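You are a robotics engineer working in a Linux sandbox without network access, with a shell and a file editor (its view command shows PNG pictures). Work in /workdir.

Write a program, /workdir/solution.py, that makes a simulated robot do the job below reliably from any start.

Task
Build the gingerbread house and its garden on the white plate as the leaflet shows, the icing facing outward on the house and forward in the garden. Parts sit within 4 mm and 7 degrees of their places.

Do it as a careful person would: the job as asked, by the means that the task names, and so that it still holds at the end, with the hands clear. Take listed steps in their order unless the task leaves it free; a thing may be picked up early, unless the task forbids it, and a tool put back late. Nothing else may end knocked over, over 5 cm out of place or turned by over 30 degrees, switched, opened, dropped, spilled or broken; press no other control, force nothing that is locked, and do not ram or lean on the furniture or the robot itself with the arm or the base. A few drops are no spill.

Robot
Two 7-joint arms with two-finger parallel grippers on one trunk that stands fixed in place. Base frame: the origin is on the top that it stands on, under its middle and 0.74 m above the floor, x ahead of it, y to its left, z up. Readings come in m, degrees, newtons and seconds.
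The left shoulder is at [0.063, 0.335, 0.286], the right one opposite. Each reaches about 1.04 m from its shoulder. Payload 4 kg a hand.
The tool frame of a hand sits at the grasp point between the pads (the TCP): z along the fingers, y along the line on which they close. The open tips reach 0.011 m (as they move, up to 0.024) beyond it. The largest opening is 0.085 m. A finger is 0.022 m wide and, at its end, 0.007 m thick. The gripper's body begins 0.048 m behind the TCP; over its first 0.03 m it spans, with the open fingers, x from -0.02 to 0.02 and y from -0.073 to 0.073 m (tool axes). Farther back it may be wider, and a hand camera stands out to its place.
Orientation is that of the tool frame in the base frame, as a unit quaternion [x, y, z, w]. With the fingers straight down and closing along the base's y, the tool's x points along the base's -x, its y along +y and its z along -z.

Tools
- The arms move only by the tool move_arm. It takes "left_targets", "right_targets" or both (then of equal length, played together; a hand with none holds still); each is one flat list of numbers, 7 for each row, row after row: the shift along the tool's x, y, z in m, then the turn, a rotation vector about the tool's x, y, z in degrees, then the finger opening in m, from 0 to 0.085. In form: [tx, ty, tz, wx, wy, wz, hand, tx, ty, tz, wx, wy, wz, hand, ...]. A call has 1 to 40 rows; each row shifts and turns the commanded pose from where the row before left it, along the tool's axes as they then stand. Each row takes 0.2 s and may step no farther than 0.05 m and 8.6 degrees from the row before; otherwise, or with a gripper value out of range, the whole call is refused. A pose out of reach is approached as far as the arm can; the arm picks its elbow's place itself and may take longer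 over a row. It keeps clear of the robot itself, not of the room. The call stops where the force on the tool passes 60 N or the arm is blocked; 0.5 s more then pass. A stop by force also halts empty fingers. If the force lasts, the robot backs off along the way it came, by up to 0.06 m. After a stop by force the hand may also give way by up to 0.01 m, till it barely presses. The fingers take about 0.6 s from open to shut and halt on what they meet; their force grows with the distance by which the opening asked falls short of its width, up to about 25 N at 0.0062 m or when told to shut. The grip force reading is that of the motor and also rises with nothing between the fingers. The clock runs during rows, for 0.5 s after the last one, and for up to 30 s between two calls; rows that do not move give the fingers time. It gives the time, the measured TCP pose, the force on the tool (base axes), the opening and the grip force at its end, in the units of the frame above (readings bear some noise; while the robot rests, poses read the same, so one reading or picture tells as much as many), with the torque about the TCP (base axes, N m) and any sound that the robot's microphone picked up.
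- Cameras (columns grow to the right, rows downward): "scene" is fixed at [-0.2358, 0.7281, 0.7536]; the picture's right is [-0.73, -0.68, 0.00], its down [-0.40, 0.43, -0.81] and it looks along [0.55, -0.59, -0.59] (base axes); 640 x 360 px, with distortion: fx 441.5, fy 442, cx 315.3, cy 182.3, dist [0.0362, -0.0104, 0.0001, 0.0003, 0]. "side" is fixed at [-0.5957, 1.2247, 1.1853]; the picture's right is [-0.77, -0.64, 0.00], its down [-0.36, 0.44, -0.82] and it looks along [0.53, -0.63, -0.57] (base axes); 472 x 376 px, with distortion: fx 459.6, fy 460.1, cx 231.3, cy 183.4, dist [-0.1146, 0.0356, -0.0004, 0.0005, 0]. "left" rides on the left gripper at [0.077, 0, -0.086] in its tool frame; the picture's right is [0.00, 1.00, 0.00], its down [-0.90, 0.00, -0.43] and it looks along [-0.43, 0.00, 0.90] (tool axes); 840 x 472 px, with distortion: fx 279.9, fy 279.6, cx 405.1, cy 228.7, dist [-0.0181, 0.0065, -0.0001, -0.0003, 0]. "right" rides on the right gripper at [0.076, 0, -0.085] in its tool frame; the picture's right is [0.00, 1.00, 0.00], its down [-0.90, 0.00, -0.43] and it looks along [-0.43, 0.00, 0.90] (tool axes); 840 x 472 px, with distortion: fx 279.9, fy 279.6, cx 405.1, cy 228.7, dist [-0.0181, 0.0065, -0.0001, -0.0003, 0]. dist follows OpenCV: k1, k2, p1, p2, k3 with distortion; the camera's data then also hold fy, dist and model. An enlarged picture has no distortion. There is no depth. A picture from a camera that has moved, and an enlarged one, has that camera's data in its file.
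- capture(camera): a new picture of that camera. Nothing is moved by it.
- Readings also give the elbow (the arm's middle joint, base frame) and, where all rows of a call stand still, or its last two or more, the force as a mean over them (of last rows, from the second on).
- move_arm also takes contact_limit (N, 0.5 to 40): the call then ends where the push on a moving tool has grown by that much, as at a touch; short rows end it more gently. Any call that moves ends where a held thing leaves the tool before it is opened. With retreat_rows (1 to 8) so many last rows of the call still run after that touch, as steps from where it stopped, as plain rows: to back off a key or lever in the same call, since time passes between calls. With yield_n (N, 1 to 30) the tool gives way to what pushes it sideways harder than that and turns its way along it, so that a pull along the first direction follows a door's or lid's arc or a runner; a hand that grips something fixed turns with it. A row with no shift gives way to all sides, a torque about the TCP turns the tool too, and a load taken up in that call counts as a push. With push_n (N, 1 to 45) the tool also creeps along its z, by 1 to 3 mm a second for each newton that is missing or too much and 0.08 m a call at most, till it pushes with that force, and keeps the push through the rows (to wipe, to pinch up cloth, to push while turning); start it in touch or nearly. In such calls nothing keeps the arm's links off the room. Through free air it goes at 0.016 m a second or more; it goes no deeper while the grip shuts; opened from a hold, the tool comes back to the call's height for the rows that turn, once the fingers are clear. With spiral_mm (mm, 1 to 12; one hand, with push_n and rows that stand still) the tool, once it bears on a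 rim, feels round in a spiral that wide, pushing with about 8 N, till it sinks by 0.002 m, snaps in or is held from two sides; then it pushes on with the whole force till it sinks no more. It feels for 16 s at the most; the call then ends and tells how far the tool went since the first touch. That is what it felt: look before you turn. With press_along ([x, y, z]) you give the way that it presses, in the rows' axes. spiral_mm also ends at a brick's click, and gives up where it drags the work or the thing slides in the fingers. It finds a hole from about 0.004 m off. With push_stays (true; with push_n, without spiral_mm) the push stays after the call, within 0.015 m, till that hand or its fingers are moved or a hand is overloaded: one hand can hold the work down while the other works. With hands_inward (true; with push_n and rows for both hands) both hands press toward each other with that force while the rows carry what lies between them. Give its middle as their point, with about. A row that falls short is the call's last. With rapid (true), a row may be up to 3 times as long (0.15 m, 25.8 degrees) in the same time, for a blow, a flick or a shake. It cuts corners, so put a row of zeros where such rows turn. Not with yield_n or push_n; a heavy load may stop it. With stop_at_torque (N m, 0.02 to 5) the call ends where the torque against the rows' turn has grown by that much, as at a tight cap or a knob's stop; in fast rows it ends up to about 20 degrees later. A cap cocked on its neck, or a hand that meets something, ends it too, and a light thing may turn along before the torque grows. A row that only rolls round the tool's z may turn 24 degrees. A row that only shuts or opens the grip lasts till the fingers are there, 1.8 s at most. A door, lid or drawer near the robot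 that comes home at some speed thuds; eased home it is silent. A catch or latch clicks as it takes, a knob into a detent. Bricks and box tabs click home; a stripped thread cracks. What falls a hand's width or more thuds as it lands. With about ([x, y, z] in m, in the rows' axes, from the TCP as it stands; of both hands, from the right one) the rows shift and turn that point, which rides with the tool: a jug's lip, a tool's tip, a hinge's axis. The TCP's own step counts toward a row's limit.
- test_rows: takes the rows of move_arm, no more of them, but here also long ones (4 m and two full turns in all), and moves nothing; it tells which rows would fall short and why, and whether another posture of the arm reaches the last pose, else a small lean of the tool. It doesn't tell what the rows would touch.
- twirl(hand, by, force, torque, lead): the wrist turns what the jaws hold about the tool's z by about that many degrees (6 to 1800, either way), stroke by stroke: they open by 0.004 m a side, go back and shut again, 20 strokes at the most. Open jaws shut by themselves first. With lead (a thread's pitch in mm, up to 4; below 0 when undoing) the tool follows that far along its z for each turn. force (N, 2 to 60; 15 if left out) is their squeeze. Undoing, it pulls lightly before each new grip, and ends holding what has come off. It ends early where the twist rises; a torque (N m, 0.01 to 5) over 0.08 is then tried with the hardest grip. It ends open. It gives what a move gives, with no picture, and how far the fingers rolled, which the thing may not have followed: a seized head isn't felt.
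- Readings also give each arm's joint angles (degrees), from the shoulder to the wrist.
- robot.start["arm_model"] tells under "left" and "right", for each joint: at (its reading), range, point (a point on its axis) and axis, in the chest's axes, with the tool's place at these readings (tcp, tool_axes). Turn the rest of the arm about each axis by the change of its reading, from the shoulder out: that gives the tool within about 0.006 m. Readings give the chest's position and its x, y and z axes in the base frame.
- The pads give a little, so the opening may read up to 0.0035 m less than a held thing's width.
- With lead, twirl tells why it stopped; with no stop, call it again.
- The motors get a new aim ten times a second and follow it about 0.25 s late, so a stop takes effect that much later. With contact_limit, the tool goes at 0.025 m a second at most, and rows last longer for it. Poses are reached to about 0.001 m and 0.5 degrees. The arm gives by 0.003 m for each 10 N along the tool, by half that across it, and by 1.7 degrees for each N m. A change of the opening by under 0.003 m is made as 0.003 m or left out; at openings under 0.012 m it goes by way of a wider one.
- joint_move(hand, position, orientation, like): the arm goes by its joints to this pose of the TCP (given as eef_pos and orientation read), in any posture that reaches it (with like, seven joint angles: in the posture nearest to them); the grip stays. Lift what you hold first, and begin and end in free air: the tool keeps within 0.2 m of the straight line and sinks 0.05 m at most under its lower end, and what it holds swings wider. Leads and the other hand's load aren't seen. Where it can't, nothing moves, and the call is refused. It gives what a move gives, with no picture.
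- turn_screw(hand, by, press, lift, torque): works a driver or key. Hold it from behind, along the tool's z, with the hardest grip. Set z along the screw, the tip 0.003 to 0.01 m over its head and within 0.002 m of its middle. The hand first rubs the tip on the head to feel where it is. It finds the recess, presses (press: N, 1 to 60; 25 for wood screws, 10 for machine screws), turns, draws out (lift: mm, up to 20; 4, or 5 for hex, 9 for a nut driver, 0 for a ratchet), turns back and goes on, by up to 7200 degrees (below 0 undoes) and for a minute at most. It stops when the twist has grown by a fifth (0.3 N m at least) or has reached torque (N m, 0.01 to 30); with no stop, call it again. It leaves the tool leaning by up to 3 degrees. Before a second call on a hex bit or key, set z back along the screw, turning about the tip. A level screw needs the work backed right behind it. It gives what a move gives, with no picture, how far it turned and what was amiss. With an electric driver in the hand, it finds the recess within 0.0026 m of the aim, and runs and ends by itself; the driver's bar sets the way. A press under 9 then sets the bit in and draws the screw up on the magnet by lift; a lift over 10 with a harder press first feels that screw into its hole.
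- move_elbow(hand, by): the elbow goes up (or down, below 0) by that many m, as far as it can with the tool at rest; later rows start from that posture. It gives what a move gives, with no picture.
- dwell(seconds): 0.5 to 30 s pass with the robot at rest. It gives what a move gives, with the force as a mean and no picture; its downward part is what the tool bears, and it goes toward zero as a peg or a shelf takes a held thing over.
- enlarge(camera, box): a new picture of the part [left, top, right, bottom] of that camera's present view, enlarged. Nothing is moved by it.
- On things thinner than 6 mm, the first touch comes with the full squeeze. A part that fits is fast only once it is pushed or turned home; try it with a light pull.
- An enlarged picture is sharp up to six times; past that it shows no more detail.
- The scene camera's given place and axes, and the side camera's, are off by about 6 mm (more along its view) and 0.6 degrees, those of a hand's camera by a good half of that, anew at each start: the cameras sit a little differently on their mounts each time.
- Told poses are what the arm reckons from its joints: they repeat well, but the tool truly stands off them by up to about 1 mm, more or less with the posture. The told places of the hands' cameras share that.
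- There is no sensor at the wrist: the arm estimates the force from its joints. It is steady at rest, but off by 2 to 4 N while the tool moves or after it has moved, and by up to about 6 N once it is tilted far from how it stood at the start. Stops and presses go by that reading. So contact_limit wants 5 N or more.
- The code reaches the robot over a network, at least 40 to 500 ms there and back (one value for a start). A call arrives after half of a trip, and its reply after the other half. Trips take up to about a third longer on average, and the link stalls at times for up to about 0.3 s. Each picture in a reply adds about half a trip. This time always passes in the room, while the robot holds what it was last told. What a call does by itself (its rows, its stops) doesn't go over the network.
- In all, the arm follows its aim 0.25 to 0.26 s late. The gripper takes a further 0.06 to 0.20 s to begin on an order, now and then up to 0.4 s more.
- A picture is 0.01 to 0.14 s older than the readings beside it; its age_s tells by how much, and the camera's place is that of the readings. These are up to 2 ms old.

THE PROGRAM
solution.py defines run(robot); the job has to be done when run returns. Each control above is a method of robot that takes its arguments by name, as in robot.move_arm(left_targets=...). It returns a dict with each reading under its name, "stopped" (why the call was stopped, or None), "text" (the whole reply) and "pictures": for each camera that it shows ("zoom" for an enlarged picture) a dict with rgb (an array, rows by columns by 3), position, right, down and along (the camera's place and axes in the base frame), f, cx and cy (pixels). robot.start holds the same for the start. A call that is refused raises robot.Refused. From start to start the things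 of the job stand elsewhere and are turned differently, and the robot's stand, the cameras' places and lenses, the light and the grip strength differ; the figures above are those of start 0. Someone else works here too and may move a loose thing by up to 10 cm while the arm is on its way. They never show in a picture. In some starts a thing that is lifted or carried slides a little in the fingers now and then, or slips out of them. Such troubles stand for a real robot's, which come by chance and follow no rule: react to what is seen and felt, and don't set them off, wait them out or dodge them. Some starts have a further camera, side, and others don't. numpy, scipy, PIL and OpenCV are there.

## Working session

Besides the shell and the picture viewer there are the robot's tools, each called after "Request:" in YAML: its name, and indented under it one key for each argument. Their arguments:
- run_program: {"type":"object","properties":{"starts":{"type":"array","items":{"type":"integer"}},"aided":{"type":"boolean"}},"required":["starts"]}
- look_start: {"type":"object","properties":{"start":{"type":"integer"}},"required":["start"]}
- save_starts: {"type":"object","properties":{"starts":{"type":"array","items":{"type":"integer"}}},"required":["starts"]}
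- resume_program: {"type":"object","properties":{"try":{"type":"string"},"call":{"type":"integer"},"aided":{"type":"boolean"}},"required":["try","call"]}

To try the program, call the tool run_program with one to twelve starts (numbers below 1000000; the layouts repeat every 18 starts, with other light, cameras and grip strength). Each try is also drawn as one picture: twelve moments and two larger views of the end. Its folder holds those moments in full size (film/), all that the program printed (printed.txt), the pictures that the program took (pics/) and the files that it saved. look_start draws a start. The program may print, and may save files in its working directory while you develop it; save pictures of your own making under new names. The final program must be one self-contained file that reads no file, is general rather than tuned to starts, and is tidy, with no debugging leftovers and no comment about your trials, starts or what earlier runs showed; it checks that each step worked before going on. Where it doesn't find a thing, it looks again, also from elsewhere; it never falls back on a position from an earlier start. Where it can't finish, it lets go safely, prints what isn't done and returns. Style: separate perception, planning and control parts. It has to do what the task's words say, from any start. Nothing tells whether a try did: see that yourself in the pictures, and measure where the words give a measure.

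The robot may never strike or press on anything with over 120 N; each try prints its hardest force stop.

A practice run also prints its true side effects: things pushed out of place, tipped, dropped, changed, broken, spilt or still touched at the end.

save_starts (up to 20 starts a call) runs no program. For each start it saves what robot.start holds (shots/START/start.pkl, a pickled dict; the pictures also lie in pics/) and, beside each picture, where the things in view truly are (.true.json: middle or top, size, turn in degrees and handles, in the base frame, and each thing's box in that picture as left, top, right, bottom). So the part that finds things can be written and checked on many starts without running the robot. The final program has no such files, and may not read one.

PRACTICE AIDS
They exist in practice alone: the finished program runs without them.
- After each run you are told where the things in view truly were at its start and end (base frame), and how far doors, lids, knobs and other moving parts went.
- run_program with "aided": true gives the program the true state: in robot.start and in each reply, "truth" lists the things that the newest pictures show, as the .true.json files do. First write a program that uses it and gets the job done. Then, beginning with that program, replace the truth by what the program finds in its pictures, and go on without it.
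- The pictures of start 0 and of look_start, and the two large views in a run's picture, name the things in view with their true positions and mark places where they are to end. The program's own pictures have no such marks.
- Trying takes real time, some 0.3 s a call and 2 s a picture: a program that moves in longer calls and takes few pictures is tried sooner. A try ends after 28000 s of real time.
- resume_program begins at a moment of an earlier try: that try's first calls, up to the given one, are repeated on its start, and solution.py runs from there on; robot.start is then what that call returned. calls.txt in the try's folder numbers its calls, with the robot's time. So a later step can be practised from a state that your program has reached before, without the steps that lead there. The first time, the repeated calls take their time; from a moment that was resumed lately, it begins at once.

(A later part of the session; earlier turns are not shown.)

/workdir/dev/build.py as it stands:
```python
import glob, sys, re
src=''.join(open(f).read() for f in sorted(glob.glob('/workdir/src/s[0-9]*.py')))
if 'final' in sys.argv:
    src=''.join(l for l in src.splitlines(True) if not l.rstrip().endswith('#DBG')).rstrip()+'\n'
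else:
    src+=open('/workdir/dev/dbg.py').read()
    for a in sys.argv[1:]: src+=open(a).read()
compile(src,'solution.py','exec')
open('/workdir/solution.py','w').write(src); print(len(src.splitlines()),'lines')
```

```bash
cd /workdir && python3 dev/build.py final && sed -n 1,420p solution.py
```

```text
2044 lines
"""Builds the gingerbread house and its garden on the white plate, as the leaflet shows.

One arm carries each part while the other watches it from the side. The part is measured against
the plate in both hand cameras, lowered into its place by feel, released and then checked.

Sections: geometry, the kit, perception, planning, control, the job.
Lengths are in metres, poses are 4 x 4 matrices and angles are in degrees unless noted.
"""
import copy
import itertools
from collections import Counter
from dataclasses import dataclass, field

import cv2
import numpy as np
from scipy.spatial import cKDTree
from scipy.spatial.transform import Rotation

MM = 0.001
UP = np.array([0.0, 0.0, 1.0])
NO_BALLS = np.zeros((0, 4))


# ==================================================================================================
# Geometry
# ==================================================================================================

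def make_pose(rotation, position):
    pose = np.eye(4)
    pose[:3, :3] = rotation
    pose[:3, 3] = position
    return pose


def shift(x=0.0, y=0.0, z=0.0):
    return make_pose(np.eye(3), (x, y, z))


def turn(axis, degrees):
    return make_pose(Rotation.from_euler(axis, degrees, degrees=True).as_matrix(), 0.0)


def shifted(poses, offsets):
    """One pose or a stack of poses, shifted along the base's axes."""
    poses = np.array(poses)
    poses[..., :3, 3] += offsets
    return poses


def nudge(step):
    """The pose given by a shift and a rotation vector in radians."""
    return make_pose(Rotation.from_rotvec(step[3:6]).as_matrix(), step[:3])


def step_of(pose):
    return np.r_[pose[:3, 3], Rotation.from_matrix(pose[:3, :3]).as_rotvec()]


def squared(pose):
    """The pose turned about its parent frame's origin until their y axes are parallel; for small angles."""
    return nudge(np.r_[0, 0, 0, np.cross(pose[:3, 1] * np.sign(pose[1, 1]), [0, 1, 0])]) @ pose


def inverse(pose):
    return np.linalg.inv(pose)


def transform(pose, points):
    return np.asarray(points) @ pose[:3, :3].T + pose[:3, 3]


def unit(vectors):
    return vectors / (np.linalg.norm(vectors, axis=-1, keepdims=True) + 1e-12)


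def dot(a, b):
    return np.sum(a * b, axis=-1)


def length(vectors):
    return np.linalg.norm(vectors, axis=-1)


def angle_between(a, b):
    return np.degrees(np.arccos(np.clip(dot(unit(a), unit(b)), -1.0, 1.0)))


def direction(azimuth, elevation):
    az, el = np.radians(azimuth), np.radians(elevation)
    return np.array([np.cos(el) * np.cos(az), np.cos(el) * np.sin(az), np.sin(el)])


def grid(*axes):
    return np.stack(np.meshgrid(*axes, indexing="ij"), -1).reshape(-1, len(axes))


def span(low, high, pitch):
    """Values from low to high that lie at most a pitch apart."""
    return np.linspace(low, high, int(np.ceil((high - low) / pitch - 1e-6)) + 1)


def ramp(values, low, high):
    return np.clip((values - low) / (high - low), 0.0, 1.0)


def as_balls(points, radius):
    """Bodies are handled as rows of balls: x, y, z and radius."""
    points = np.reshape(points, (-1, 3))
    return np.column_stack([points, np.broadcast_to(radius, len(points))])


def move_balls(poses, balls):
    """The balls as they stand at one pose, or at each of a stack of poses."""
    centres = balls[:, :3] @ np.swapaxes(poses[..., :3, :3], -1, -2) + poses[..., None, :3, 3]
    return np.concatenate([centres, np.broadcast_to(balls[:, 3:], centres.shape[:-1] + (1,))], axis=-1)


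def join_balls(groups):
    return np.vstack([NO_BALLS, *groups])


def hidden(points, eye, balls, behind=0.0):
    """Which points have one of the balls between themselves and the eye, or up to so far behind them."""
    rays, centres = points - eye, balls[:, :3] - eye
    along = unit(rays) @ centres.T
    nearest = np.clip(along, 0.0, length(rays)[:, None] + behind)
    return np.any(dot(centres, centres) - 2 * along * nearest + nearest ** 2 < balls[:, 3] ** 2, axis=1)


# ==================================================================================================
# The kit: its shapes and the leaflet's plan
# ==================================================================================================

THICKNESS = 6.9 * MM
SKIN = THICKNESS / 2
TRAY_FLOOR = 5.0 * MM
HOLDER_HEIGHT = 12.0 * MM
PLATE_TOP = 16.0 * MM
SLOT_DEPTH = 11.5 * MM
BALL_RADIUS = 11.7 * MM
BALL_HEIGHT = 61.5 * MM
KNOB_HEIGHT = 16.0 * MM
CANDY_RADIUS = 5.5 * MM
CANDY_RESTS = 15.5 * MM


def mirrored(right_half):
    """A counter-clockwise outline from its right half, given in millimetres from the bottom up."""
    left_half = [(-x, z) for x, z in reversed(right_half) if x > 0]
    return np.array(list(right_half) + left_half) * MM


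def arc(x, z, radius, first, last):
    return [(x + radius * np.cos(a), z + radius * np.sin(a)) for a in np.radians(span(first, last, 15))]


def disc(radius):
    return np.array(arc(0, 0, radius, 0, 360)[:-1]) * MM


def rectangle(width, height):
    return mirrored([(width / 2, -height / 2), (width / 2, height / 2)])


def walk(outline, pitch):
    """Points along an outline that keep off its corners, with their outward normals."""
    points, normals = [], []
    for first, last in zip(outline, np.roll(outline, -1, axis=0)):
        count = max(1, int(np.linalg.norm(last - first) / pitch))
        points += [first + (last - first) * (i + 0.5) / count for i in range(count)]
        normals += [unit(np.array([last[1] - first[1], first[0] - last[0]]))] * count
    return np.array(points), np.array(normals)


def sight_normals(points, tangents, outward, eye):
    """Normals of the planes through the eye and an edge, pointing to the edge's outer side."""
    normals = unit(np.cross(tangents, points - eye))
    return normals * np.sign(dot(normals, outward))[:, None]


class Prism:
    """An outline in the x-z plane of its frame, extruded evenly along y."""
    CELL = 0.25 * MM

    def __init__(self, outline, depth, colour, frame=np.eye(4)):
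        self.half, self.colour, self.frame = depth / 2, colour, frame
        self.corners = np.insert(outline, 1, 0.0, axis=1)
        self.sides = unit(np.roll(self.corners, -1, axis=0) - self.corners)
        self.rim, self.rim_normals = (np.insert(a, 1, 0.0, axis=1) for a in walk(outline, 2 * MM))
        self.origin = outline.min(0) - 2 * self.CELL
        cells = (outline - self.origin) / self.CELL
        mask = np.zeros(np.ceil(cells.max(0)[::-1]).astype(int) + 3, np.uint8)
        cv2.fillPoly(mask, [np.round(cells * 16).astype(np.int32)], 1, shift=4)
        self.inset = cv2.distanceTransform(mask, cv2.DIST_L2, 3) * self.CELL

    def contains(self, points, margin=0.0):
        local = transform(inverse(self.frame), points)
        cell = np.round((local[..., ::2] - self.origin) / self.CELL).astype(int)
        cell = np.clip(cell, 0, np.array(self.inset.shape[::-1]) - 1)
        return (self.inset[cell[..., 1], cell[..., 0]] > margin) & (np.abs(local[..., 1]) < self.half)

    def face(self, margin, pitch=3 * MM):
        """Points of the middle plane that keep a margin from the outline."""
        low, high = self.corners.min(0), self.corners.max(0)
        points = transform(self.frame, grid(span(low[0], high[0], pitch), [0.0], span(low[2], high[2], pitch)))
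        return points[self.contains(points, margin)]

    def balls(self):
        radius = self.inset.max()
        if radius < self.half:
            ends = self.half - radius
            return as_balls(transform(self.frame, grid([0.0], span(-ends, ends, 3 * MM), [0.0])), radius)
        border = transform(self.frame, (self.rim - self.half * self.rim_normals)[::2])
        return as_balls(np.vstack([self.face(self.half + MM, 4.5 * MM), border]), self.half)

    def contour(self, eye):
        """Points of the edges between a seen and an unseen face, with their sight normals."""
        eye, y_axis = transform(inverse(self.frame), eye), np.array([0.0, 1.0, 0.0])
        points, tangents, outward = [], [], []
        side_seen = dot(eye - self.rim, self.rim_normals) > 0
        for sign in (-1, 1):
            face_seen = sign * eye[1] > self.half
            normals = self.rim_normals[side_seen != face_seen]
            points.append(self.rim[side_seen != face_seen] + sign * self.half * y_axis)
            tangents.append(np.cross(normals, y_axis))
            outward.append(normals if face_seen else np.tile(sign * y_axis, (len(normals), 1)))
        seen = dot(eye - self.corners, np.cross(y_axis, self.sides)) > 0
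        before = np.roll(self.sides, 1, axis=0)
        convex = np.cross(before, self.sides)[:, 1] < 0
        across = span(MM - self.half, self.half - MM, 1.6 * MM)[:, None] * y_axis
        for i in np.flatnonzero(convex & (seen != np.roll(seen, 1))):
            points.append(self.corners[i] + across)
            tangents.append(np.tile(y_axis, (len(across), 1)))
            outward.append(np.tile(before[i] - self.sides[i], (len(across), 1)))
        points = np.vstack(points)
        normals = sight_normals(points, np.vstack(tangents), np.vstack(outward), eye)
        return transform(self.frame, points), normals @ self.frame[:3, :3].T


class Ball:
    def __init__(self, centre, radius, colour):
        self.centre, self.radius, self.colour = np.array(centre), radius, colour

    def contains(self, points):
        return np.linalg.norm(points - self.centre, axis=-1) < self.radius

    def balls(self):
        return as_balls(self.centre, self.radius)

    def contour(self, eye):
        sine = self.radius / np.linalg.norm(eye - self.centre)
        axes = np.linalg.svd((eye - self.centre)[None])[2][1:]
        around = np.array(arc(0, 0, 1, 0, 360)[:-1] + arc(0, 0, 1, 7.5, 352.5)) @ axes
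        normals = sine * unit(eye - self.centre) + np.sqrt(1 - sine ** 2) * around
        return self.centre + self.radius * normals, normals


class Shape:
    """A part in its own frame: x along it, z up from its foot, the icing toward -y."""

    def __init__(self, name, *solids, foot=0.0, studs=NO_BALLS):
        self.name, self.solids, self.foot = name, solids, foot
        self.balls = join_balls([studs] + [solid.balls() for solid in solids])
        self.centre = (self.balls[:, :3].min(0) + self.balls[:, :3].max(0)) * [0, 0.5, 0.5]

    def contains(self, points):
        return np.any([solid.contains(points) for solid in self.solids], axis=0)

    def contours(self, eye):
        """For each colour, the points of the silhouette and their sight normals."""
        reach = np.geomspace(0.7, 90, 22) * MM
        for solid in self.solids:
            points, normals = solid.contour(eye)
            beside = points + 0.7 * MM * normals
            rays = beside[:, None] + np.r_[-reach, reach][:, None] * unit(eye - beside)[:, None]
            free = ~self.contains(rays).any(1)
            yield solid.colour, points[free], normals[free]


class Plate:
    """The building plate: its origin is the middle of its top, and its front is toward -y."""
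    name = "plate"
    HALF, WHITE_SIDE = np.array([125.0, 100.0]) * MM, 11.1 * MM
    SLOTS = [(0, 74.5, 100.7, 7.3), (0, -18.5, 100.7, 7.3), (-46.5, 28, 7.6, 69), (46.5, 28, 7.6, 69),
             (-96, 50, 21, 7.6), (96, 50, 21, 7.6), (-73, -78, 57, 7.6), (73, -78, 57, 7.6), (0, -78, 31, 7.6)]
    HOLES = [(-98, -20), (98, -20)]

    def __init__(self):
        cuts = [rectangle(w, h) + np.array([x, y]) * MM for x, y, w, h in self.SLOTS]
        cuts += [disc(3.25)[::2] + np.array(hole) * MM for hole in self.HOLES]
        points, normals = walk(mirrored([self.HALF * [1, -1] / MM, self.HALF / MM]), 3 * MM)
        straight = (self.HALF - np.abs(points)).max(1) > 22 * MM
        edges = [(points[straight], normals[straight])] + [walk(cut[::-1], 2 * MM) for cut in cuts]
        self.rim, self.rim_normals = (np.insert(np.vstack(a), 2, 0.0, axis=1) for a in zip(*edges))
        self.outer, self.centre = np.arange(len(self.rim)) < straight.sum(), np.zeros(3)

    def contours(self, eye):
        """The edges of the white top. Where a white side is seen, its upper and its lower edge take turns."""
        facing, odd = self.outer * dot(unit(eye - self.rim), self.rim_normals), np.arange(len(self.rim)) % 2 > 0
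        for colour, depth, chosen in (("white", 0.0, facing < 0.02), ("top to side", 0.0, (facing > 0.12) & odd),
                                      ("side to base", self.WHITE_SIDE, (facing > 0.12) & ~odd)):
            points, outward = self.rim[chosen] - depth * UP, self.rim_normals[chosen]
            yield colour, points, sight_normals(points, np.cross(outward, UP), outward, eye)


def biscuit(name, right_half):
    return Shape(name, Prism(mirrored(right_half), THICKNESS, "biscuit"), foot=right_half[0][0] * MM)


def lollipop(colour):
    stick = Prism(disc(2.75), 52 * MM, "stick", shift(z=26 * MM) @ turn("x", 90))
    return Shape(colour + " lollipop", Ball((0, 0, BALL_HEIGHT), BALL_RADIUS, colour), stick)


GABLE_OUTLINE = [(50, 0), (50, 66), (35, 81), (40.3, 86.3), (40.8, 89.7), (33.7, 96.8), (30.3, 96.3), (25, 91),
                 (0, 116)]
PLATE = Plate()
WINDOW_GABLE = biscuit("window gable", GABLE_OUTLINE)
DOOR_GABLE = biscuit("door gable", GABLE_OUTLINE)
WALL = biscuit("side wall", [(34, 0), (34, 11.5), (42, 11.5), (42, 64)])
TREE = biscuit("tree", [(10, 0), (10, 22), (24, 22), (11, 40), (19, 40), (7, 57), (13.5, 57), (0, 76)])
MAN = biscuit("gingerbread man", [(15, 0), (15, 13), (14.7, 17), (9, 33), (9, 37), *arc(17, 43, 6, -90, 90),
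                                  (9, 49), (9, 51), (6.2, 51), *arc(0, 59.5, 10.5, -45, 75), (0, 70)])
FENCE = biscuit("fence", [(28, 0), (28, 11.5), (36, 11.5), (36, 34.5), (28.8, 41), (21.6, 34.5), (14.4, 41),
                          (7.2, 34.5), (0, 41)])
ROOF = Shape("roof", Prism(rectangle(128, 82), THICKNESS, "biscuit"),
             Prism(disc(8.5), KNOB_HEIGHT, "red", shift(y=-SKIN - KNOB_HEIGHT / 2)),
             studs=as_balls([(-25 * MM, -SKIN - MM, 0), (25 * MM, -SKIN - MM, 0)], 3.5 * MM))
CANDY = Shape("candy stick", Prism(disc(CANDY_RADIUS / MM), 110 * MM, "striped", turn("z", 90)))
RED_LOLLIPOP, YELLOW_LOLLIPOP = lollipop("red"), lollipop("yellow")
UPRIGHT_BISCUITS = (WINDOW_GABLE, DOOR_GABLE, WALL, TREE, MAN, FENCE)
LOLLIPOPS = (RED_LOLLIPOP, YELLOW_LOLLIPOP)


@dataclass(eq=False)
class Place:
    """Where a part belongs in the plate's frame, the way out of there and how deep it engages.

    A part comes down a little aside of its place where it has to pass close to a neighbour. It is lined up
    where it hangs clear of the rim by enough to be seen well, and it is let go a short drop above its place.
    """
    shape: Shape
    pose: np.ndarray
    way_out: np.ndarray
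    depth: float
    aside: tuple = (0.0, 0.0, 0.0)
    clear: float = 3 * MM
    drop: float = 0.6 * MM

    def holds(self, pose):
        """Whether a part with this pose in the plate's frame is seated. A lollipop leans a little in its hole."""
        off = inverse(self.pose) @ pose
        along, across, upright = np.diag(off)[:3]
        if self.shape in LOLLIPOPS:
            return length(off[:3, 3]) < 3.2 * MM and upright > np.cos(np.radians(8))
        cosine = {CANDY: abs(along), ROOF: min(abs(along), across)}.get(self.shape, min(along, across, upright))
        moved = length(transform(off, self.shape.centre) - self.shape.centre)
        return moved < 3.2 * MM and cosine > np.cos(np.radians(5))


def slot(shape, x, y, yaw=0, aside=(0, 0)):
    pose = shift(x * MM, y * MM, -SLOT_DEPTH) @ turn("z", yaw)
    return Place(shape, pose, UP, SLOT_DEPTH, (aside[0] * MM, aside[1] * MM, 0.0))


def roof_side(yaw):
    frame = shift(y=28 * MM, z=-SLOT_DEPTH) @ turn("z", yaw)
    pose = frame @ shift(y=-30 * MM, z=86 * MM) @ turn("x", -45) @ shift(y=-SKIN)
    return Place(ROOF, pose, -pose[:3, 1], 10.3 * MM, drop=MM)


RIDGE = Place(CANDY, shift(y=28 * MM, z=121.8 * MM - SLOT_DEPTH) @ turn("z", 90), UP, 8 * MM,
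              clear=14 * MM, drop=2.2 * MM)
LEAFLET = [
    [slot(WINDOW_GABLE, 0, 74.5, 180)],
    [slot(WALL, -46.5, 28, -90, (0, -8)), slot(WALL, 46.5, 28, 90, (0, -8))],
    [slot(DOOR_GABLE, 0, -18.5, 0, (0, -6))],
    [roof_side(-90), roof_side(90)],
    [RIDGE],
    [slot(TREE, -96, 50, 0, (-5, 0)), slot(TREE, 96, 50, 0, (5, 0))],
    [slot(YELLOW_LOLLIPOP, 98, -20), slot(RED_LOLLIPOP, -98, -20)],
    [slot(FENCE, -73, -78), slot(FENCE, 73, -78), slot(MAN, 0, -78)],
]
ALL_PLACES = [place for step in LEAFLET for place in step]
BEARING_PLACES = ALL_PLACES[:ALL_PLACES.index(RIDGE)]


@dataclass(eq=False)
class Part:
    """A part that has been seen: its pose, whether its kind and facing are sure, and the way to lift it."""
    shape: Shape
    pose: np.ndarray
    sure: bool = True
    way_out: np.ndarray = field(default_factory=UP.copy)

    @property
    def centre(self):
        return transform(self.pose, self.shape.centre)

    @property
    def balls(self):
        return move_balls(self.pose, self.shape.balls)

    @property
    def lies(self):
        return self.shape not in (ROOF, CANDY) and self.pose[2, 2] < 0.7


# ==================================================================================================
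# Perception
# ==================================================================================================

GOOD_FIT = 0.5
TONE_STEPS = {"top to side": (3.0, -3.0, 1.2), "side to base": (-2.5, 2.5, 0.0)}


def leeway(x, y, z, roll, pitch, yaw):
    """How far a pose may be off, from millimetres and degrees."""
    return np.r_[np.array([x, y, z]) * MM, np.radians([roll, pitch, yaw])] + 1e-7
```

```bash
cd /workdir && sed -n 420,870p solution.py
```

```text
AT_REST = leeway(8, 8, 0.1, 0.15, 0.15, 8)


class View:
    """An undistorted picture with its camera's pose and the known bodies that block its sight."""

    def __init__(self, picture, correction=np.eye(4), blockers=NO_BALLS):
        u, _, v = np.linalg.svd(np.column_stack([picture["right"], picture["down"], picture["along"]]))
        self.told = make_pose(u @ v, picture["position"])
        self.pose = self.told @ correction
        self.f, self.middle = picture["f"], np.array([picture["cx"], picture["cy"]])
        self.rgb = np.asarray(picture["rgb"], np.float32)
        self.blockers, self.biscuits = blockers, NO_BALLS
        self.maps = colour_maps(self.rgb)

    def among(self, parts, blockers=NO_BALLS):
        """This view with other things in it that may hide what is looked for, or be mistaken for it."""
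        view = copy.copy(self)
        bodies = join_balls([blockers] + [part.balls for part in parts]) + [0, 0, 0, MM]
        view.blockers = join_balls([self.blockers, bodies])
        view.biscuits = join_balls([part.balls for part in parts if part.shape in (ROOF, *UPRIGHT_BISCUITS)])
        return view

    @property
    def eye(self):
        return self.pose[:3, 3]

    def project(self, points):
        local = transform(inverse(self.pose), points)
        return self.f * local[..., :2] / np.maximum(local[..., 2:], 1e-3) + self.middle

    def pixel_size(self, points):
        return np.maximum(dot(points - self.eye, self.pose[:3, 2]), 0.01) / self.f

    def sample(self, image, points):
        """The image's values at a table of points; not a number outside the picture."""
        pixels = self.project(points).astype(np.float32)
        return cv2.remap(image, pixels, None, cv2.INTER_LINEAR, borderValue=(np.nan,) * 4)

    def shows(self, points):
        pixels = self.project(points)
        inside = np.all((pixels > 4) & (pixels < np.array(self.rgb.shape[1::-1]) - 5), axis=1)
        return inside & ~hidden(points, self.eye, self.blockers)


def colour_maps(rgb):
    """How much each pixel looks like each of the kit's colours, whatever the brightness."""
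    smooth = cv2.GaussianBlur(rgb, (0, 0), 0.8)
    red, green, blue = np.moveaxis(np.log(np.maximum(smooth - 0.6 * np.percentile(smooth, 0.3), 0) + 6), 2, 0)
    a, b = red - green, green - blue
    maps = {
        "brown": ramp(a, 0.25, 0.4) * ramp(b, 0.1, 0.22) * ramp(b - a, 0.35, 0.2) * ramp(a - b, 0.7, 0.5),
        "red": ramp(a - b, 0.4, 0.7) * ramp(b, -0.35, -0.2),
        "yellow": ramp(b - a, 0.35, 0.6) * ramp(a, -0.15, 0.0),
        "green": ramp(-a, 0.3, 0.5) * ramp(b, 0.2, 0.4),
        "white": smooth.min(2),
        "tone": np.log(cv2.GaussianBlur(rgb, (0, 0), 1.5) + 10),
    }
    maps["biscuit"] = np.maximum(maps["brown"], maps["green"])
    pale = ramp(np.hypot(a, b), 0.3, 0.15)
    surroundings = cv2.medianBlur(maps["white"].astype(np.uint8), 41) + 1.0
    maps["pale"] = (pale * ramp(maps["white"] / surroundings, 1.1, 1.3)).astype(np.float32)
    maps["striped"] = np.maximum(maps["red"], maps["pale"])
    maps["striped"] = cv2.morphologyEx(maps["striped"], cv2.MORPH_CLOSE, np.ones((3, 3)))
    filled = np.max([maps[name] for name in ("biscuit", "red", "yellow")], axis=0)
    maps["solid"] = cv2.morphologyEx(filled, cv2.MORPH_CLOSE, np.ones((5, 5)))
    return maps


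# ---- Fitting a shape to the edges in pictures ----

@dataclass
class Edges:
    """Silhouette points of a shape in one view, and how far out along their normals the edges lie."""
    points: np.ndarray
    normals: np.ndarray
    offsets: np.ndarray
    pixel: np.ndarray
    expected: int

    def matches(self):
        return int(np.sum(np.abs(self.offsets) < 0.35 * MM + self.pixel))


def step_strength(view, colour, ladder):
    """For each rung of each ladder of points, how clearly the colour ends there."""
    def either_side(values):
        return (values[:, :-6] + values[:, 1:-5]) / 2, (values[:, 5:-1] + values[:, 6:]) / 2

    if colour == "stick":
        inner, outer = either_side(view.sample(view.maps["tone"], ladder))
        change = np.abs(inner - outer).max(2)
        return 0.35 * np.sqrt(change / 0.06) * ramp(np.ptp(inner, axis=2), 0.35, 0.25)
    if colour in TONE_STEPS:
        inner, outer = either_side(view.sample(view.maps["tone"], ladder))
        return (inner - outer) @ TONE_STEPS[colour]
    inner, outer = either_side(view.sample(view.maps[colour], ladder))
    if colour == "white":
        return 1.6 * (inner - outer) / (np.fmax.reduce(inner, axis=1, keepdims=True) + 1)
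    return inner - outer


def find_edges(view, colour, points, normals, reach):
    """Offsets along the normals at which the colour ends; not a number where it doesn't."""
    def ladder(steps):
        return points[:, None] + (steps * pixel[:, None])[..., None] * normals[:, None]

    pixel = view.pixel_size(points)
    rungs = int(np.clip(np.ceil(reach / np.median(pixel)), 2, 80))
    steps = np.arange(-rungs - 4, rungs + 5)
    strength = np.nan_to_num(step_strength(view, colour, ladder(steps)))
    best = np.argmax(strength - 0.3 * np.abs(steps[3:-3]) / rungs * strength.max(1, keepdims=True), axis=1)
    found = strength[np.arange(len(points)), best] > 0.35
    offsets = steps[3:-3][best].astype(float)
    for _ in range(2):
        rgb = view.sample(view.rgb, ladder(offsets[:, None] + np.arange(-4, 5)))
        inner, outer = rgb[:, :2].mean(1, keepdims=True), rgb[:, -2:].mean(1, keepdims=True)
        share = dot(rgb[:, 2:-2] - outer, inner - outer) / (dot(inner - outer, inner - outer) + 1)
        offsets += np.nan_to_num(np.clip(share, 0, 1).sum(1) - 2.5)
    return np.where(found, offsets * pixel, np.nan)


def trace(view, shape, pose, reach):
    points, normals, offsets = [np.zeros((0, 3))], [np.zeros((0, 3))], [np.zeros(0)]
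    for colour, local_points, local_normals in shape.contours(transform(inverse(pose), view.eye)):
        where, outward = transform(pose, local_points), local_normals @ pose[:3, :3].T
        seen = view.shows(where)
        if colour == "biscuit":
            seen &= ~hidden(where + MM * outward, view.eye, view.biscuits, behind=0.3)
        if seen.any():
            points.append(where[seen])
            normals.append(outward[seen])
            offsets.append(find_edges(view, colour, where[seen], outward[seen], reach))
    points, normals, offsets = map(np.concatenate, (points, normals, offsets))
    found = np.isfinite(offsets)
    return Edges(points[found], normals[found], offsets[found], view.pixel_size(points[found]), len(points))


def levers(edges, frame):
    """How the edges move along their normals for a small step expressed in a frame."""
    axes = frame[:3, :3]
    return np.hstack([edges.normals @ axes, np.cross(edges.points - frame[:3, 3], edges.normals) @ axes])


def robust_step(traces, jacobians, so_far, spread, reach):
    """The step that best explains the offsets, given a prior; each view's edges may swell a little."""
    pixel = np.concatenate([edges.pixel for edges in traces])
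    offsets = np.concatenate([edges.offsets for edges in traces]) / pixel
    swell = np.repeat(np.eye(len(traces)), [len(edges.pixel) for edges in traces], axis=0)
    design = np.hstack([np.vstack(jacobians) / pixel[:, None], swell])
    stiffness = np.r_[spread, np.full(len(traces), 0.2)] ** -2.0
    pull = -stiffness * np.r_[so_far, np.zeros(len(traces))]
    step = np.zeros(design.shape[1])
    for tolerance in (0.8, 0.5, 0.3, 0.2):
        scale = np.maximum(tolerance * reach / pixel, 0.6)
        weighted = design.T / (1 + ((offsets - design @ step) / scale) ** 2) ** 2
        step = np.linalg.solve(weighted @ design + np.diag(stiffness), weighted @ offsets + pull)
    return step[:len(spread)]


def narrowing(reach):
    return np.r_[reach, np.geomspace(reach, 0.8 * MM, 2 + int(np.log2(reach / (0.8 * MM)) * 1.3))]


@dataclass
class Fit:
    pose: np.ndarray
    traces: list

    @property
    def in_sight(self):
        return sum(edges.expected for edges in self.traces)

    @property
    def quality(self):
        """The share of the silhouette in sight that lies on an edge."""
        return sum(edges.matches() for edges in self.traces) / max(self.in_sight, 20)


def fit(shape, guess, views, spread, reach, frame=None):
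    """Fits a shape's pose to the views. The spread is about the frame: by default level, at its centre."""
    frame = shift(*transform(guess, shape.centre)) if frame is None else frame
    local, step = inverse(frame) @ guess, np.zeros(6)
    for window in narrowing(reach):
        traces = [trace(view, shape, frame @ nudge(step) @ local, window) for view in views]
        jacobians = [levers(edges, frame @ shift(*step[:3])) for edges in traces]
        step += robust_step(traces, jacobians, step, spread, window)
    return Fit(frame @ nudge(step) @ local, traces)


def best_of(fits):
    return max(fits, key=lambda found: found.quality)


def adjust(views, parts, part_spread, stand_spread, mount_spread=leeway(0, 0, 0, 0, 0, 0)):
    """Moves one camera's views and the parts until they agree; gives the error of its mount and the quality."""
    spread = np.r_[mount_spread, np.tile(stand_spread, len(views)), np.tile(part_spread, len(parts))]
    steps, unknowns = np.zeros((len(spread) // 6, 6)), np.eye(len(spread) // 6)
    stands, guesses = [view.pose for view in views], [(shift(*part.centre), part.pose) for part in parts]
    for window in np.r_[narrowing(8 * MM), 0.8 * MM]:
        traces, jacobians = [], []
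        for (i, view), (j, part) in itertools.product(enumerate(views, 1), enumerate(parts, 1 + len(views))):
            among = view.among([other for other in parts if other is not part], holder_balls(part))
            traces.append(trace(among, part.shape, part.pose, window))
            jacobians.append(np.kron(unknowns[j], levers(traces[-1], shift(*part.centre)))
                             - np.kron(unknowns[0] + unknowns[i], levers(traces[-1], view.pose)))
        steps += robust_step(traces, jacobians, steps.ravel(), spread, window).reshape(-1, 6)
        for view, stand, step in zip(views, stands, steps[1:]):
            view.pose = stand @ nudge(steps[0] + step)
        for part, (frame, guess), step in zip(parts, guesses, steps[1 + len(views):]):
            part.pose = frame @ nudge(step) @ inverse(frame) @ guess
    return nudge(steps[0]), Fit(None, traces).quality


def calibrate(views, pose):
    """From a hand camera's views of the plate: the error of its mount, the plate's pose and the quality."""
    plate, stand_spread = Part(PLATE, pose), leeway(0.3, 0.3, 0.3, 0.05, 0.05, 0.05)
    error, quality = adjust(views, [plate], leeway(20, 20, 0.6, 0.05, 0.05, 10), stand_spread,
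                            leeway(4, 4, 5, 0.4, 0.4, 0.4))
    return error, plate.pose, quality


# ---- Searching for things ----

def find_plate(view, around, built):
    """The plate's pose from its pattern of dark slots, within 0.4 m of a point and with what is built on it."""
    pitch = 2.5 * MM
    xs, ys = (middle + np.arange(-160, 161) * pitch for middle in around[:2])
    above = view.sample(view.maps["white"], grid(xs, ys, [PLATE_TOP]).reshape(len(xs), len(ys), 3))
    above = cv2.GaussianBlur(np.log(np.nan_to_num(above, nan=np.nanmedian(above)) + 20), (0, 0), 0.8)
    inner, outer = (PLATE.rim[::2] + side * 3.5 * MM * PLATE.rim_normals[::2] for side in (-1, 1))
    peaks = []
    for yaw in range(0, 360, 3):
        kernel = np.zeros((141, 141), np.float32)
        for points, weight in ((inner, 1), (outer, -1)):
            cells = np.round(transform(turn("z", yaw), points) / pitch).astype(int) + 70
            np.add.at(kernel, (cells[:, 0], cells[:, 1]), weight)
        score = cv2.filter2D(above, -1, kernel, borderType=cv2.BORDER_REPLICATE)
        i, j = np.unravel_index(np.argmax(score), score.shape)
        peaks.append((score[i, j], shift(xs[i], ys[j], PLATE_TOP) @ turn("z", yaw)))
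    guesses = [pose for _, pose in sorted(peaks, key=lambda peak: -peak[0])[:6]]
    found = best_of(fit(PLATE, guess, [view.among(parts_on(guess, built))], leeway(20, 20, 6, 0.5, 0.5, 5), 6 * MM)
                    for guess in guesses)
    return Fit(levelled(found.pose, [shift(z=PLATE_TOP)]), found.traces)


def register(view, plate, near):
    """The plate's pose as one view shows it, most exactly near a point; None if it is not there any more."""
    found = fit(PLATE, plate, [view], leeway(1.5, 1.5, 1, 0.15, 0.15, 0.4), 3 * MM, shift(*near[:2], PLATE_TOP))
    if found.quality > (0.8 if found.in_sight < 30 else 0.5):
        return found.pose
    return plate if found.in_sight < 60 else None


def parts_on(plate, built):
    return [Part(place.shape, plate @ pose) for place, pose in built.items()]


def levelled(pose, rests):
    """The pose with the height and the lean of the resting pose that is most like it."""
    rest = min(rests, key=lambda rest: length(rest[2] - pose[2]) + 20 * abs(rest[2, 3] - pose[2, 3]))
    turned = pose[:3, :3] @ rest[:3, :3].T
    yaw = np.degrees(np.arctan2(turned[1, 0] - turned[0, 1], turned[0, 0] + turned[1, 1]))
    return make_pose(turn("z", yaw)[:3, :3] @ rest[:3, :3], np.r_[pose[:2, 3], rest[2, 3]])


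class Hull:
    """Level slices of the space over the table, marked where all views show a colour."""
    PITCH, RISE, CELLS = 2 * MM, 3 * MM, 171
    SEEN_AS = {"biscuit": "solid", "stick": "pale"}

    def __init__(self, views, around):
        self.views, self.slices = views, {}
        self.xs, self.ys = (middle + np.arange(-self.CELLS, self.CELLS + 1) * self.PITCH for middle in around[:2])

    def slice(self, colour, height):
        key = self.SEEN_AS.get(colour, colour), round(height / self.RISE)
        if key not in self.slices:
            points = grid(self.xs, self.ys, [key[1] * self.RISE]).reshape(len(self.xs), len(self.ys), 3)
            seen = np.array([view.sample(view.maps[key[0]], points) for view in self.views])
            least = np.sort(seen, axis=0)[:2]
            self.slices[key] = np.nan_to_num(0.75 * least[0] + 0.25 * least[1])
        return self.slices[key]

    def candidates(self, shape, rest, count):
        """The poses, each a resting pose turned and shifted over the table, that suit the slices best."""
        probes = probes_of(shape, rest)
        anchor = probes[0][1]
        marked = self.slice(probes[0][0], anchor[2]) > 0.6
        cells = np.argwhere(marked[46:-46, 46:-46]) + 46
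        yaws = np.arange(0, 360 if shape in LOLLIPOPS or shape.foot and rest[2, 2] < 0.5 else 180, 5)
        turns = np.array([turn("z", yaw)[:2, :2] for yaw in yaws])
        score = np.zeros((len(cells), len(yaws)), np.float32)
        for colour, point, weight in probes:
            offset = np.round(turns @ (point - anchor)[:2] / self.PITCH).astype(int)
            score += weight * self.slice(colour, point[2])[cells[:, :1] + offset[:, 0], cells[:, 1:] + offset[:, 1]]
        poses = []
        while len(poses) < count and score.size and score.max() > 0.35:
            i, j = np.unravel_index(np.argmax(score), score.shape)
            where = shift(self.xs[cells[i, 0]], self.ys[cells[i, 1]])
            poses.append(where @ turn("z", yaws[j]) @ shift(-anchor[0], -anchor[1]) @ rest)
            score[np.linalg.norm(cells - cells[i], axis=1) * self.PITCH < 22 * MM] = 0
        return poses


def probes_of(shape, rest):
    """Weighted points that should, or should not, show a colour; the first is the most central."""
    probes = []
    floor = TRAY_FLOOR + HOLDER_HEIGHT if len(holder_balls(Part(shape, rest))) else -1.0
    around = np.array([direction(azimuth, 0) for azimuth in range(0, 360, 45)])
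    for solid in shape.solids:
        balls = move_balls(rest, solid.balls())
        balls = balls[balls[:, 2] > floor]
        inner = balls[np.argsort(np.linalg.norm(balls[:, :3] - balls[:, :3].mean(0), axis=1)), :3]
        outer = (inner[:, None] + (balls[0, 3] + 6 * MM) * around).reshape(-1, 3)
        outer = outer[cKDTree(inner).query(outer)[0] > balls[0, 3] + 5 * MM]
        for points, weight in ((inner, 1.0), (outer, -0.7)):
            points = points[np.linspace(0, len(points) - 1, min(len(points), 50)).astype(int)]
            probes += [(solid.colour, point, weight / len(points) / len(shape.solids)) for point in points]
    return probes


def resting_poses(shape):
    """The ways in which a part stands on its tray, or lies there, on the table or on the plate."""
    floors = [shift(z=height) for height in (TRAY_FLOOR, 0.0, PLATE_TOP)]
    if shape is ROOF:
        return [floor @ shift(z=SKIN) @ turn("x", -90) for floor in floors]
    if shape is CANDY:
        return [shift(z=height + CANDY_RADIUS) for height in (CANDY_RESTS, TRAY_FLOOR, 0.0)]
    if shape in LOLLIPOPS:
        return [floor @ shift(z=2.7 * MM) @ turn("y", 81.5) for floor in floors] + floors[:1]
    return floors[:1]


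def holder_balls(part):
    """The holder or the slot that an upright part stands in."""
    if part.lies or part.shape in (ROOF, CANDY, PLATE):
        return NO_BALLS
    end, side = part.shape.foot + 1.5 * MM, 4.5 * MM
    points = grid(span(-end, end, 4 * MM), [-side, side], [3 * MM, HOLDER_HEIGHT - 3 * MM])
    return move_balls(part.pose, as_balls(points, 3 * MM))


def refit(part, views, others, reach=6 * MM, spread=AT_REST):
    """Fits a part that is at rest near its known pose."""
    return fit(part.shape, part.pose, [view.among(others, holder_balls(part)) for view in views], spread, reach)


def refit_built(place, pose, plate, views, others):
    """Fits a part that was last seen at a pose on the plate. That it has not moved gets the benefit of the doubt."""
    unmoved = refit(Part(place.shape, plate @ pose), views, others, 1.5 * MM, leeway(0.5, 0.5, 0.3, 0.5, 0.5, 0.5))
    if unmoved.quality > 0.8:
        return unmoved
    moved = best_of(refit(Part(place.shape, plate @ guess), views, others, 4 * MM, leeway(3, 3, 3, 3, 3, 3))
                    for guess in (pose, place.pose))
    return moved if moved.quality > unmoved.quality + 0.15 else unmoved


def face_colours(part, views, others, side):
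    """The shares of a biscuit's face that are decorated, red and yellow; None if no view shows it well."""
    points = transform(part.pose, part.shape.solids[0].face(3.5 * MM, 1.5 * MM) + [0, side * SKIN, 0])
    samples = []
    for view in views:
        seen = view.among(others, holder_balls(part) + [0, 0, 0, MM]).shows(points)
        if seen.mean() > 0.45 and angle_between(view.eye - part.centre, side * part.pose[:3, 1]) < 72:
            white, red, yellow, green = (view.sample(view.maps[name], points[None, seen])
                                         for name in ("white", "red", "yellow", "green"))
            iced = (white > 1.35 * np.percentile(white, 30) + 12) | (np.max([red, yellow, green], axis=0) > 0.6)
            samples.append([iced.mean(), np.mean(red > 0.6), np.mean(yellow > 0.6)])
    return np.mean(samples, axis=0) if samples else None


def identify(part, views, others):
    """Turns a biscuit's frame so that its icing is toward -y and tells the gables apart, if the views allow."""
    if part.shape not in UPRIGHT_BISCUITS:
        return part
    front, back = (face_colours(part, views, others, side) for side in (-1, 1))
    iced = [0.05 if face is None else face[0] for face in (front, back)]
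    if abs(iced[0] - iced[1]) < 0.035:
        return None
    pose, face = (part.pose, front) if iced[0] > iced[1] else (part.pose @ turn("z", 180), back)
    if part.shape not in (WINDOW_GABLE, DOOR_GABLE):
        return Part(part.shape, pose)
    if face is None or abs(face[1] - face[2]) < 0.015:
        return None
    return Part(DOOR_GABLE if face[1] > face[2] else WINDOW_GABLE, pose)


def has_stripes(part, views):
    """Whether a candy stick shows both red and white in every view that it is in."""
    axis = part.balls[None, :, :3]
    shares = [[np.mean(view.sample(view.maps[name], axis) > 0.4) for name in ("red", "pale")]
              for view in views if view.shows(axis[0]).all()]
    return bool(shares) and np.min(np.median(shares, axis=0)) > 0.12


def find_parts(views, around, wanted, known, least_quality=GOOD_FIT):
    """The parts of the wanted shapes that the views show, apart from those already known."""
    hull, proposals, parts = Hull(views, around), [], []
    for shape in dict.fromkeys(WINDOW_GABLE if shape is DOOR_GABLE else shape for shape in wanted):
        for rest in resting_poses(shape):
            proposals += [(shape, refit(Part(shape, pose), views, [], spread=leeway(8, 8, 1.2, 0.7, 0.7, 8)))
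                          for pose in hull.candidates(shape, rest, 6)]
    for shape, alone in sorted(proposals, key=lambda proposal: -proposal[1].quality):
        part, others = Part(shape, levelled(alone.pose, resting_poses(shape))), [*known, *parts]
        if alone.quality > 0.3 and not any(overlap(part, other) for other in others):
            found = refit(part, views, others, 3 * MM)
            part.pose = found.pose
            if found.quality > least_quality and found.in_sight > alone.in_sight / 2:
                parts += [part] * bool(shape is not CANDY or has_stripes(part, views))
    return parts


def reconcile(views, parts):
    """Sets views right by the parts in them: an arm's reckoning is off a little differently at each stand."""
    if parts:
        adjust(views, [copy.copy(part) for part in parts], AT_REST, leeway(1.5, 1.5, 1.5, 0.25, 0.25, 0.25))


def overlap(part, other):
    return np.mean(cKDTree(other.balls[:, :3]).query(part.balls[:, :3])[0] < 5 * MM) > 0.15


def find_clutter(views, part, others):
    """Holders and rests near a part that lies on a tray: all that every view shows in a colour unlike the floor's."""
    x, y, _ = part.centre
    points = grid(span(x - 0.07, x + 0.07, 2 * MM), span(y - 0.07, y + 0.07, 2 * MM), [TRAY_FLOOR + 10 * MM])
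    own, unlike = part.balls + [0, 0, 0, 2 * MM], []
    for view in views:
        tones = view.sample(view.maps["tone"], points[None])[0]
        tones[~view.among(others).shows(points) | hidden(points, view.eye, own, behind=0.03)] = np.nan
        tints = tones - tones.mean(1, keepdims=True)
        unlike.append(np.ptp(tints - np.nanmedian(tints, axis=0), axis=1))
    marked = (np.fmin.reduce(unlike) > 0.13) & (np.isfinite(unlike).sum(0) > 1)
    return as_balls(points[marked] + 2 * MM * UP, 2.5 * MM)


# ==================================================================================================
# Planning
# ==================================================================================================

FINGER_TIP = 24 * MM
WIDE_OPEN = 85 * MM
OPEN_BY = 9 * MM
BACK_OFF = 45 * MM
HEADROOM = 0.14
REST = np.radians([-35, 5, 0, 80, 0, 95, 0])
MAST = as_balls([(0, 0, 0.02), (0, 0, 0.08), (0, 0, 0.13)], 0.062)
MAST = join_balls([MAST, as_balls([(-0.45 * rise, 0, 0.14 + rise) for rise in span(0.03, 0.7, 0.04)], 0.04)])
```

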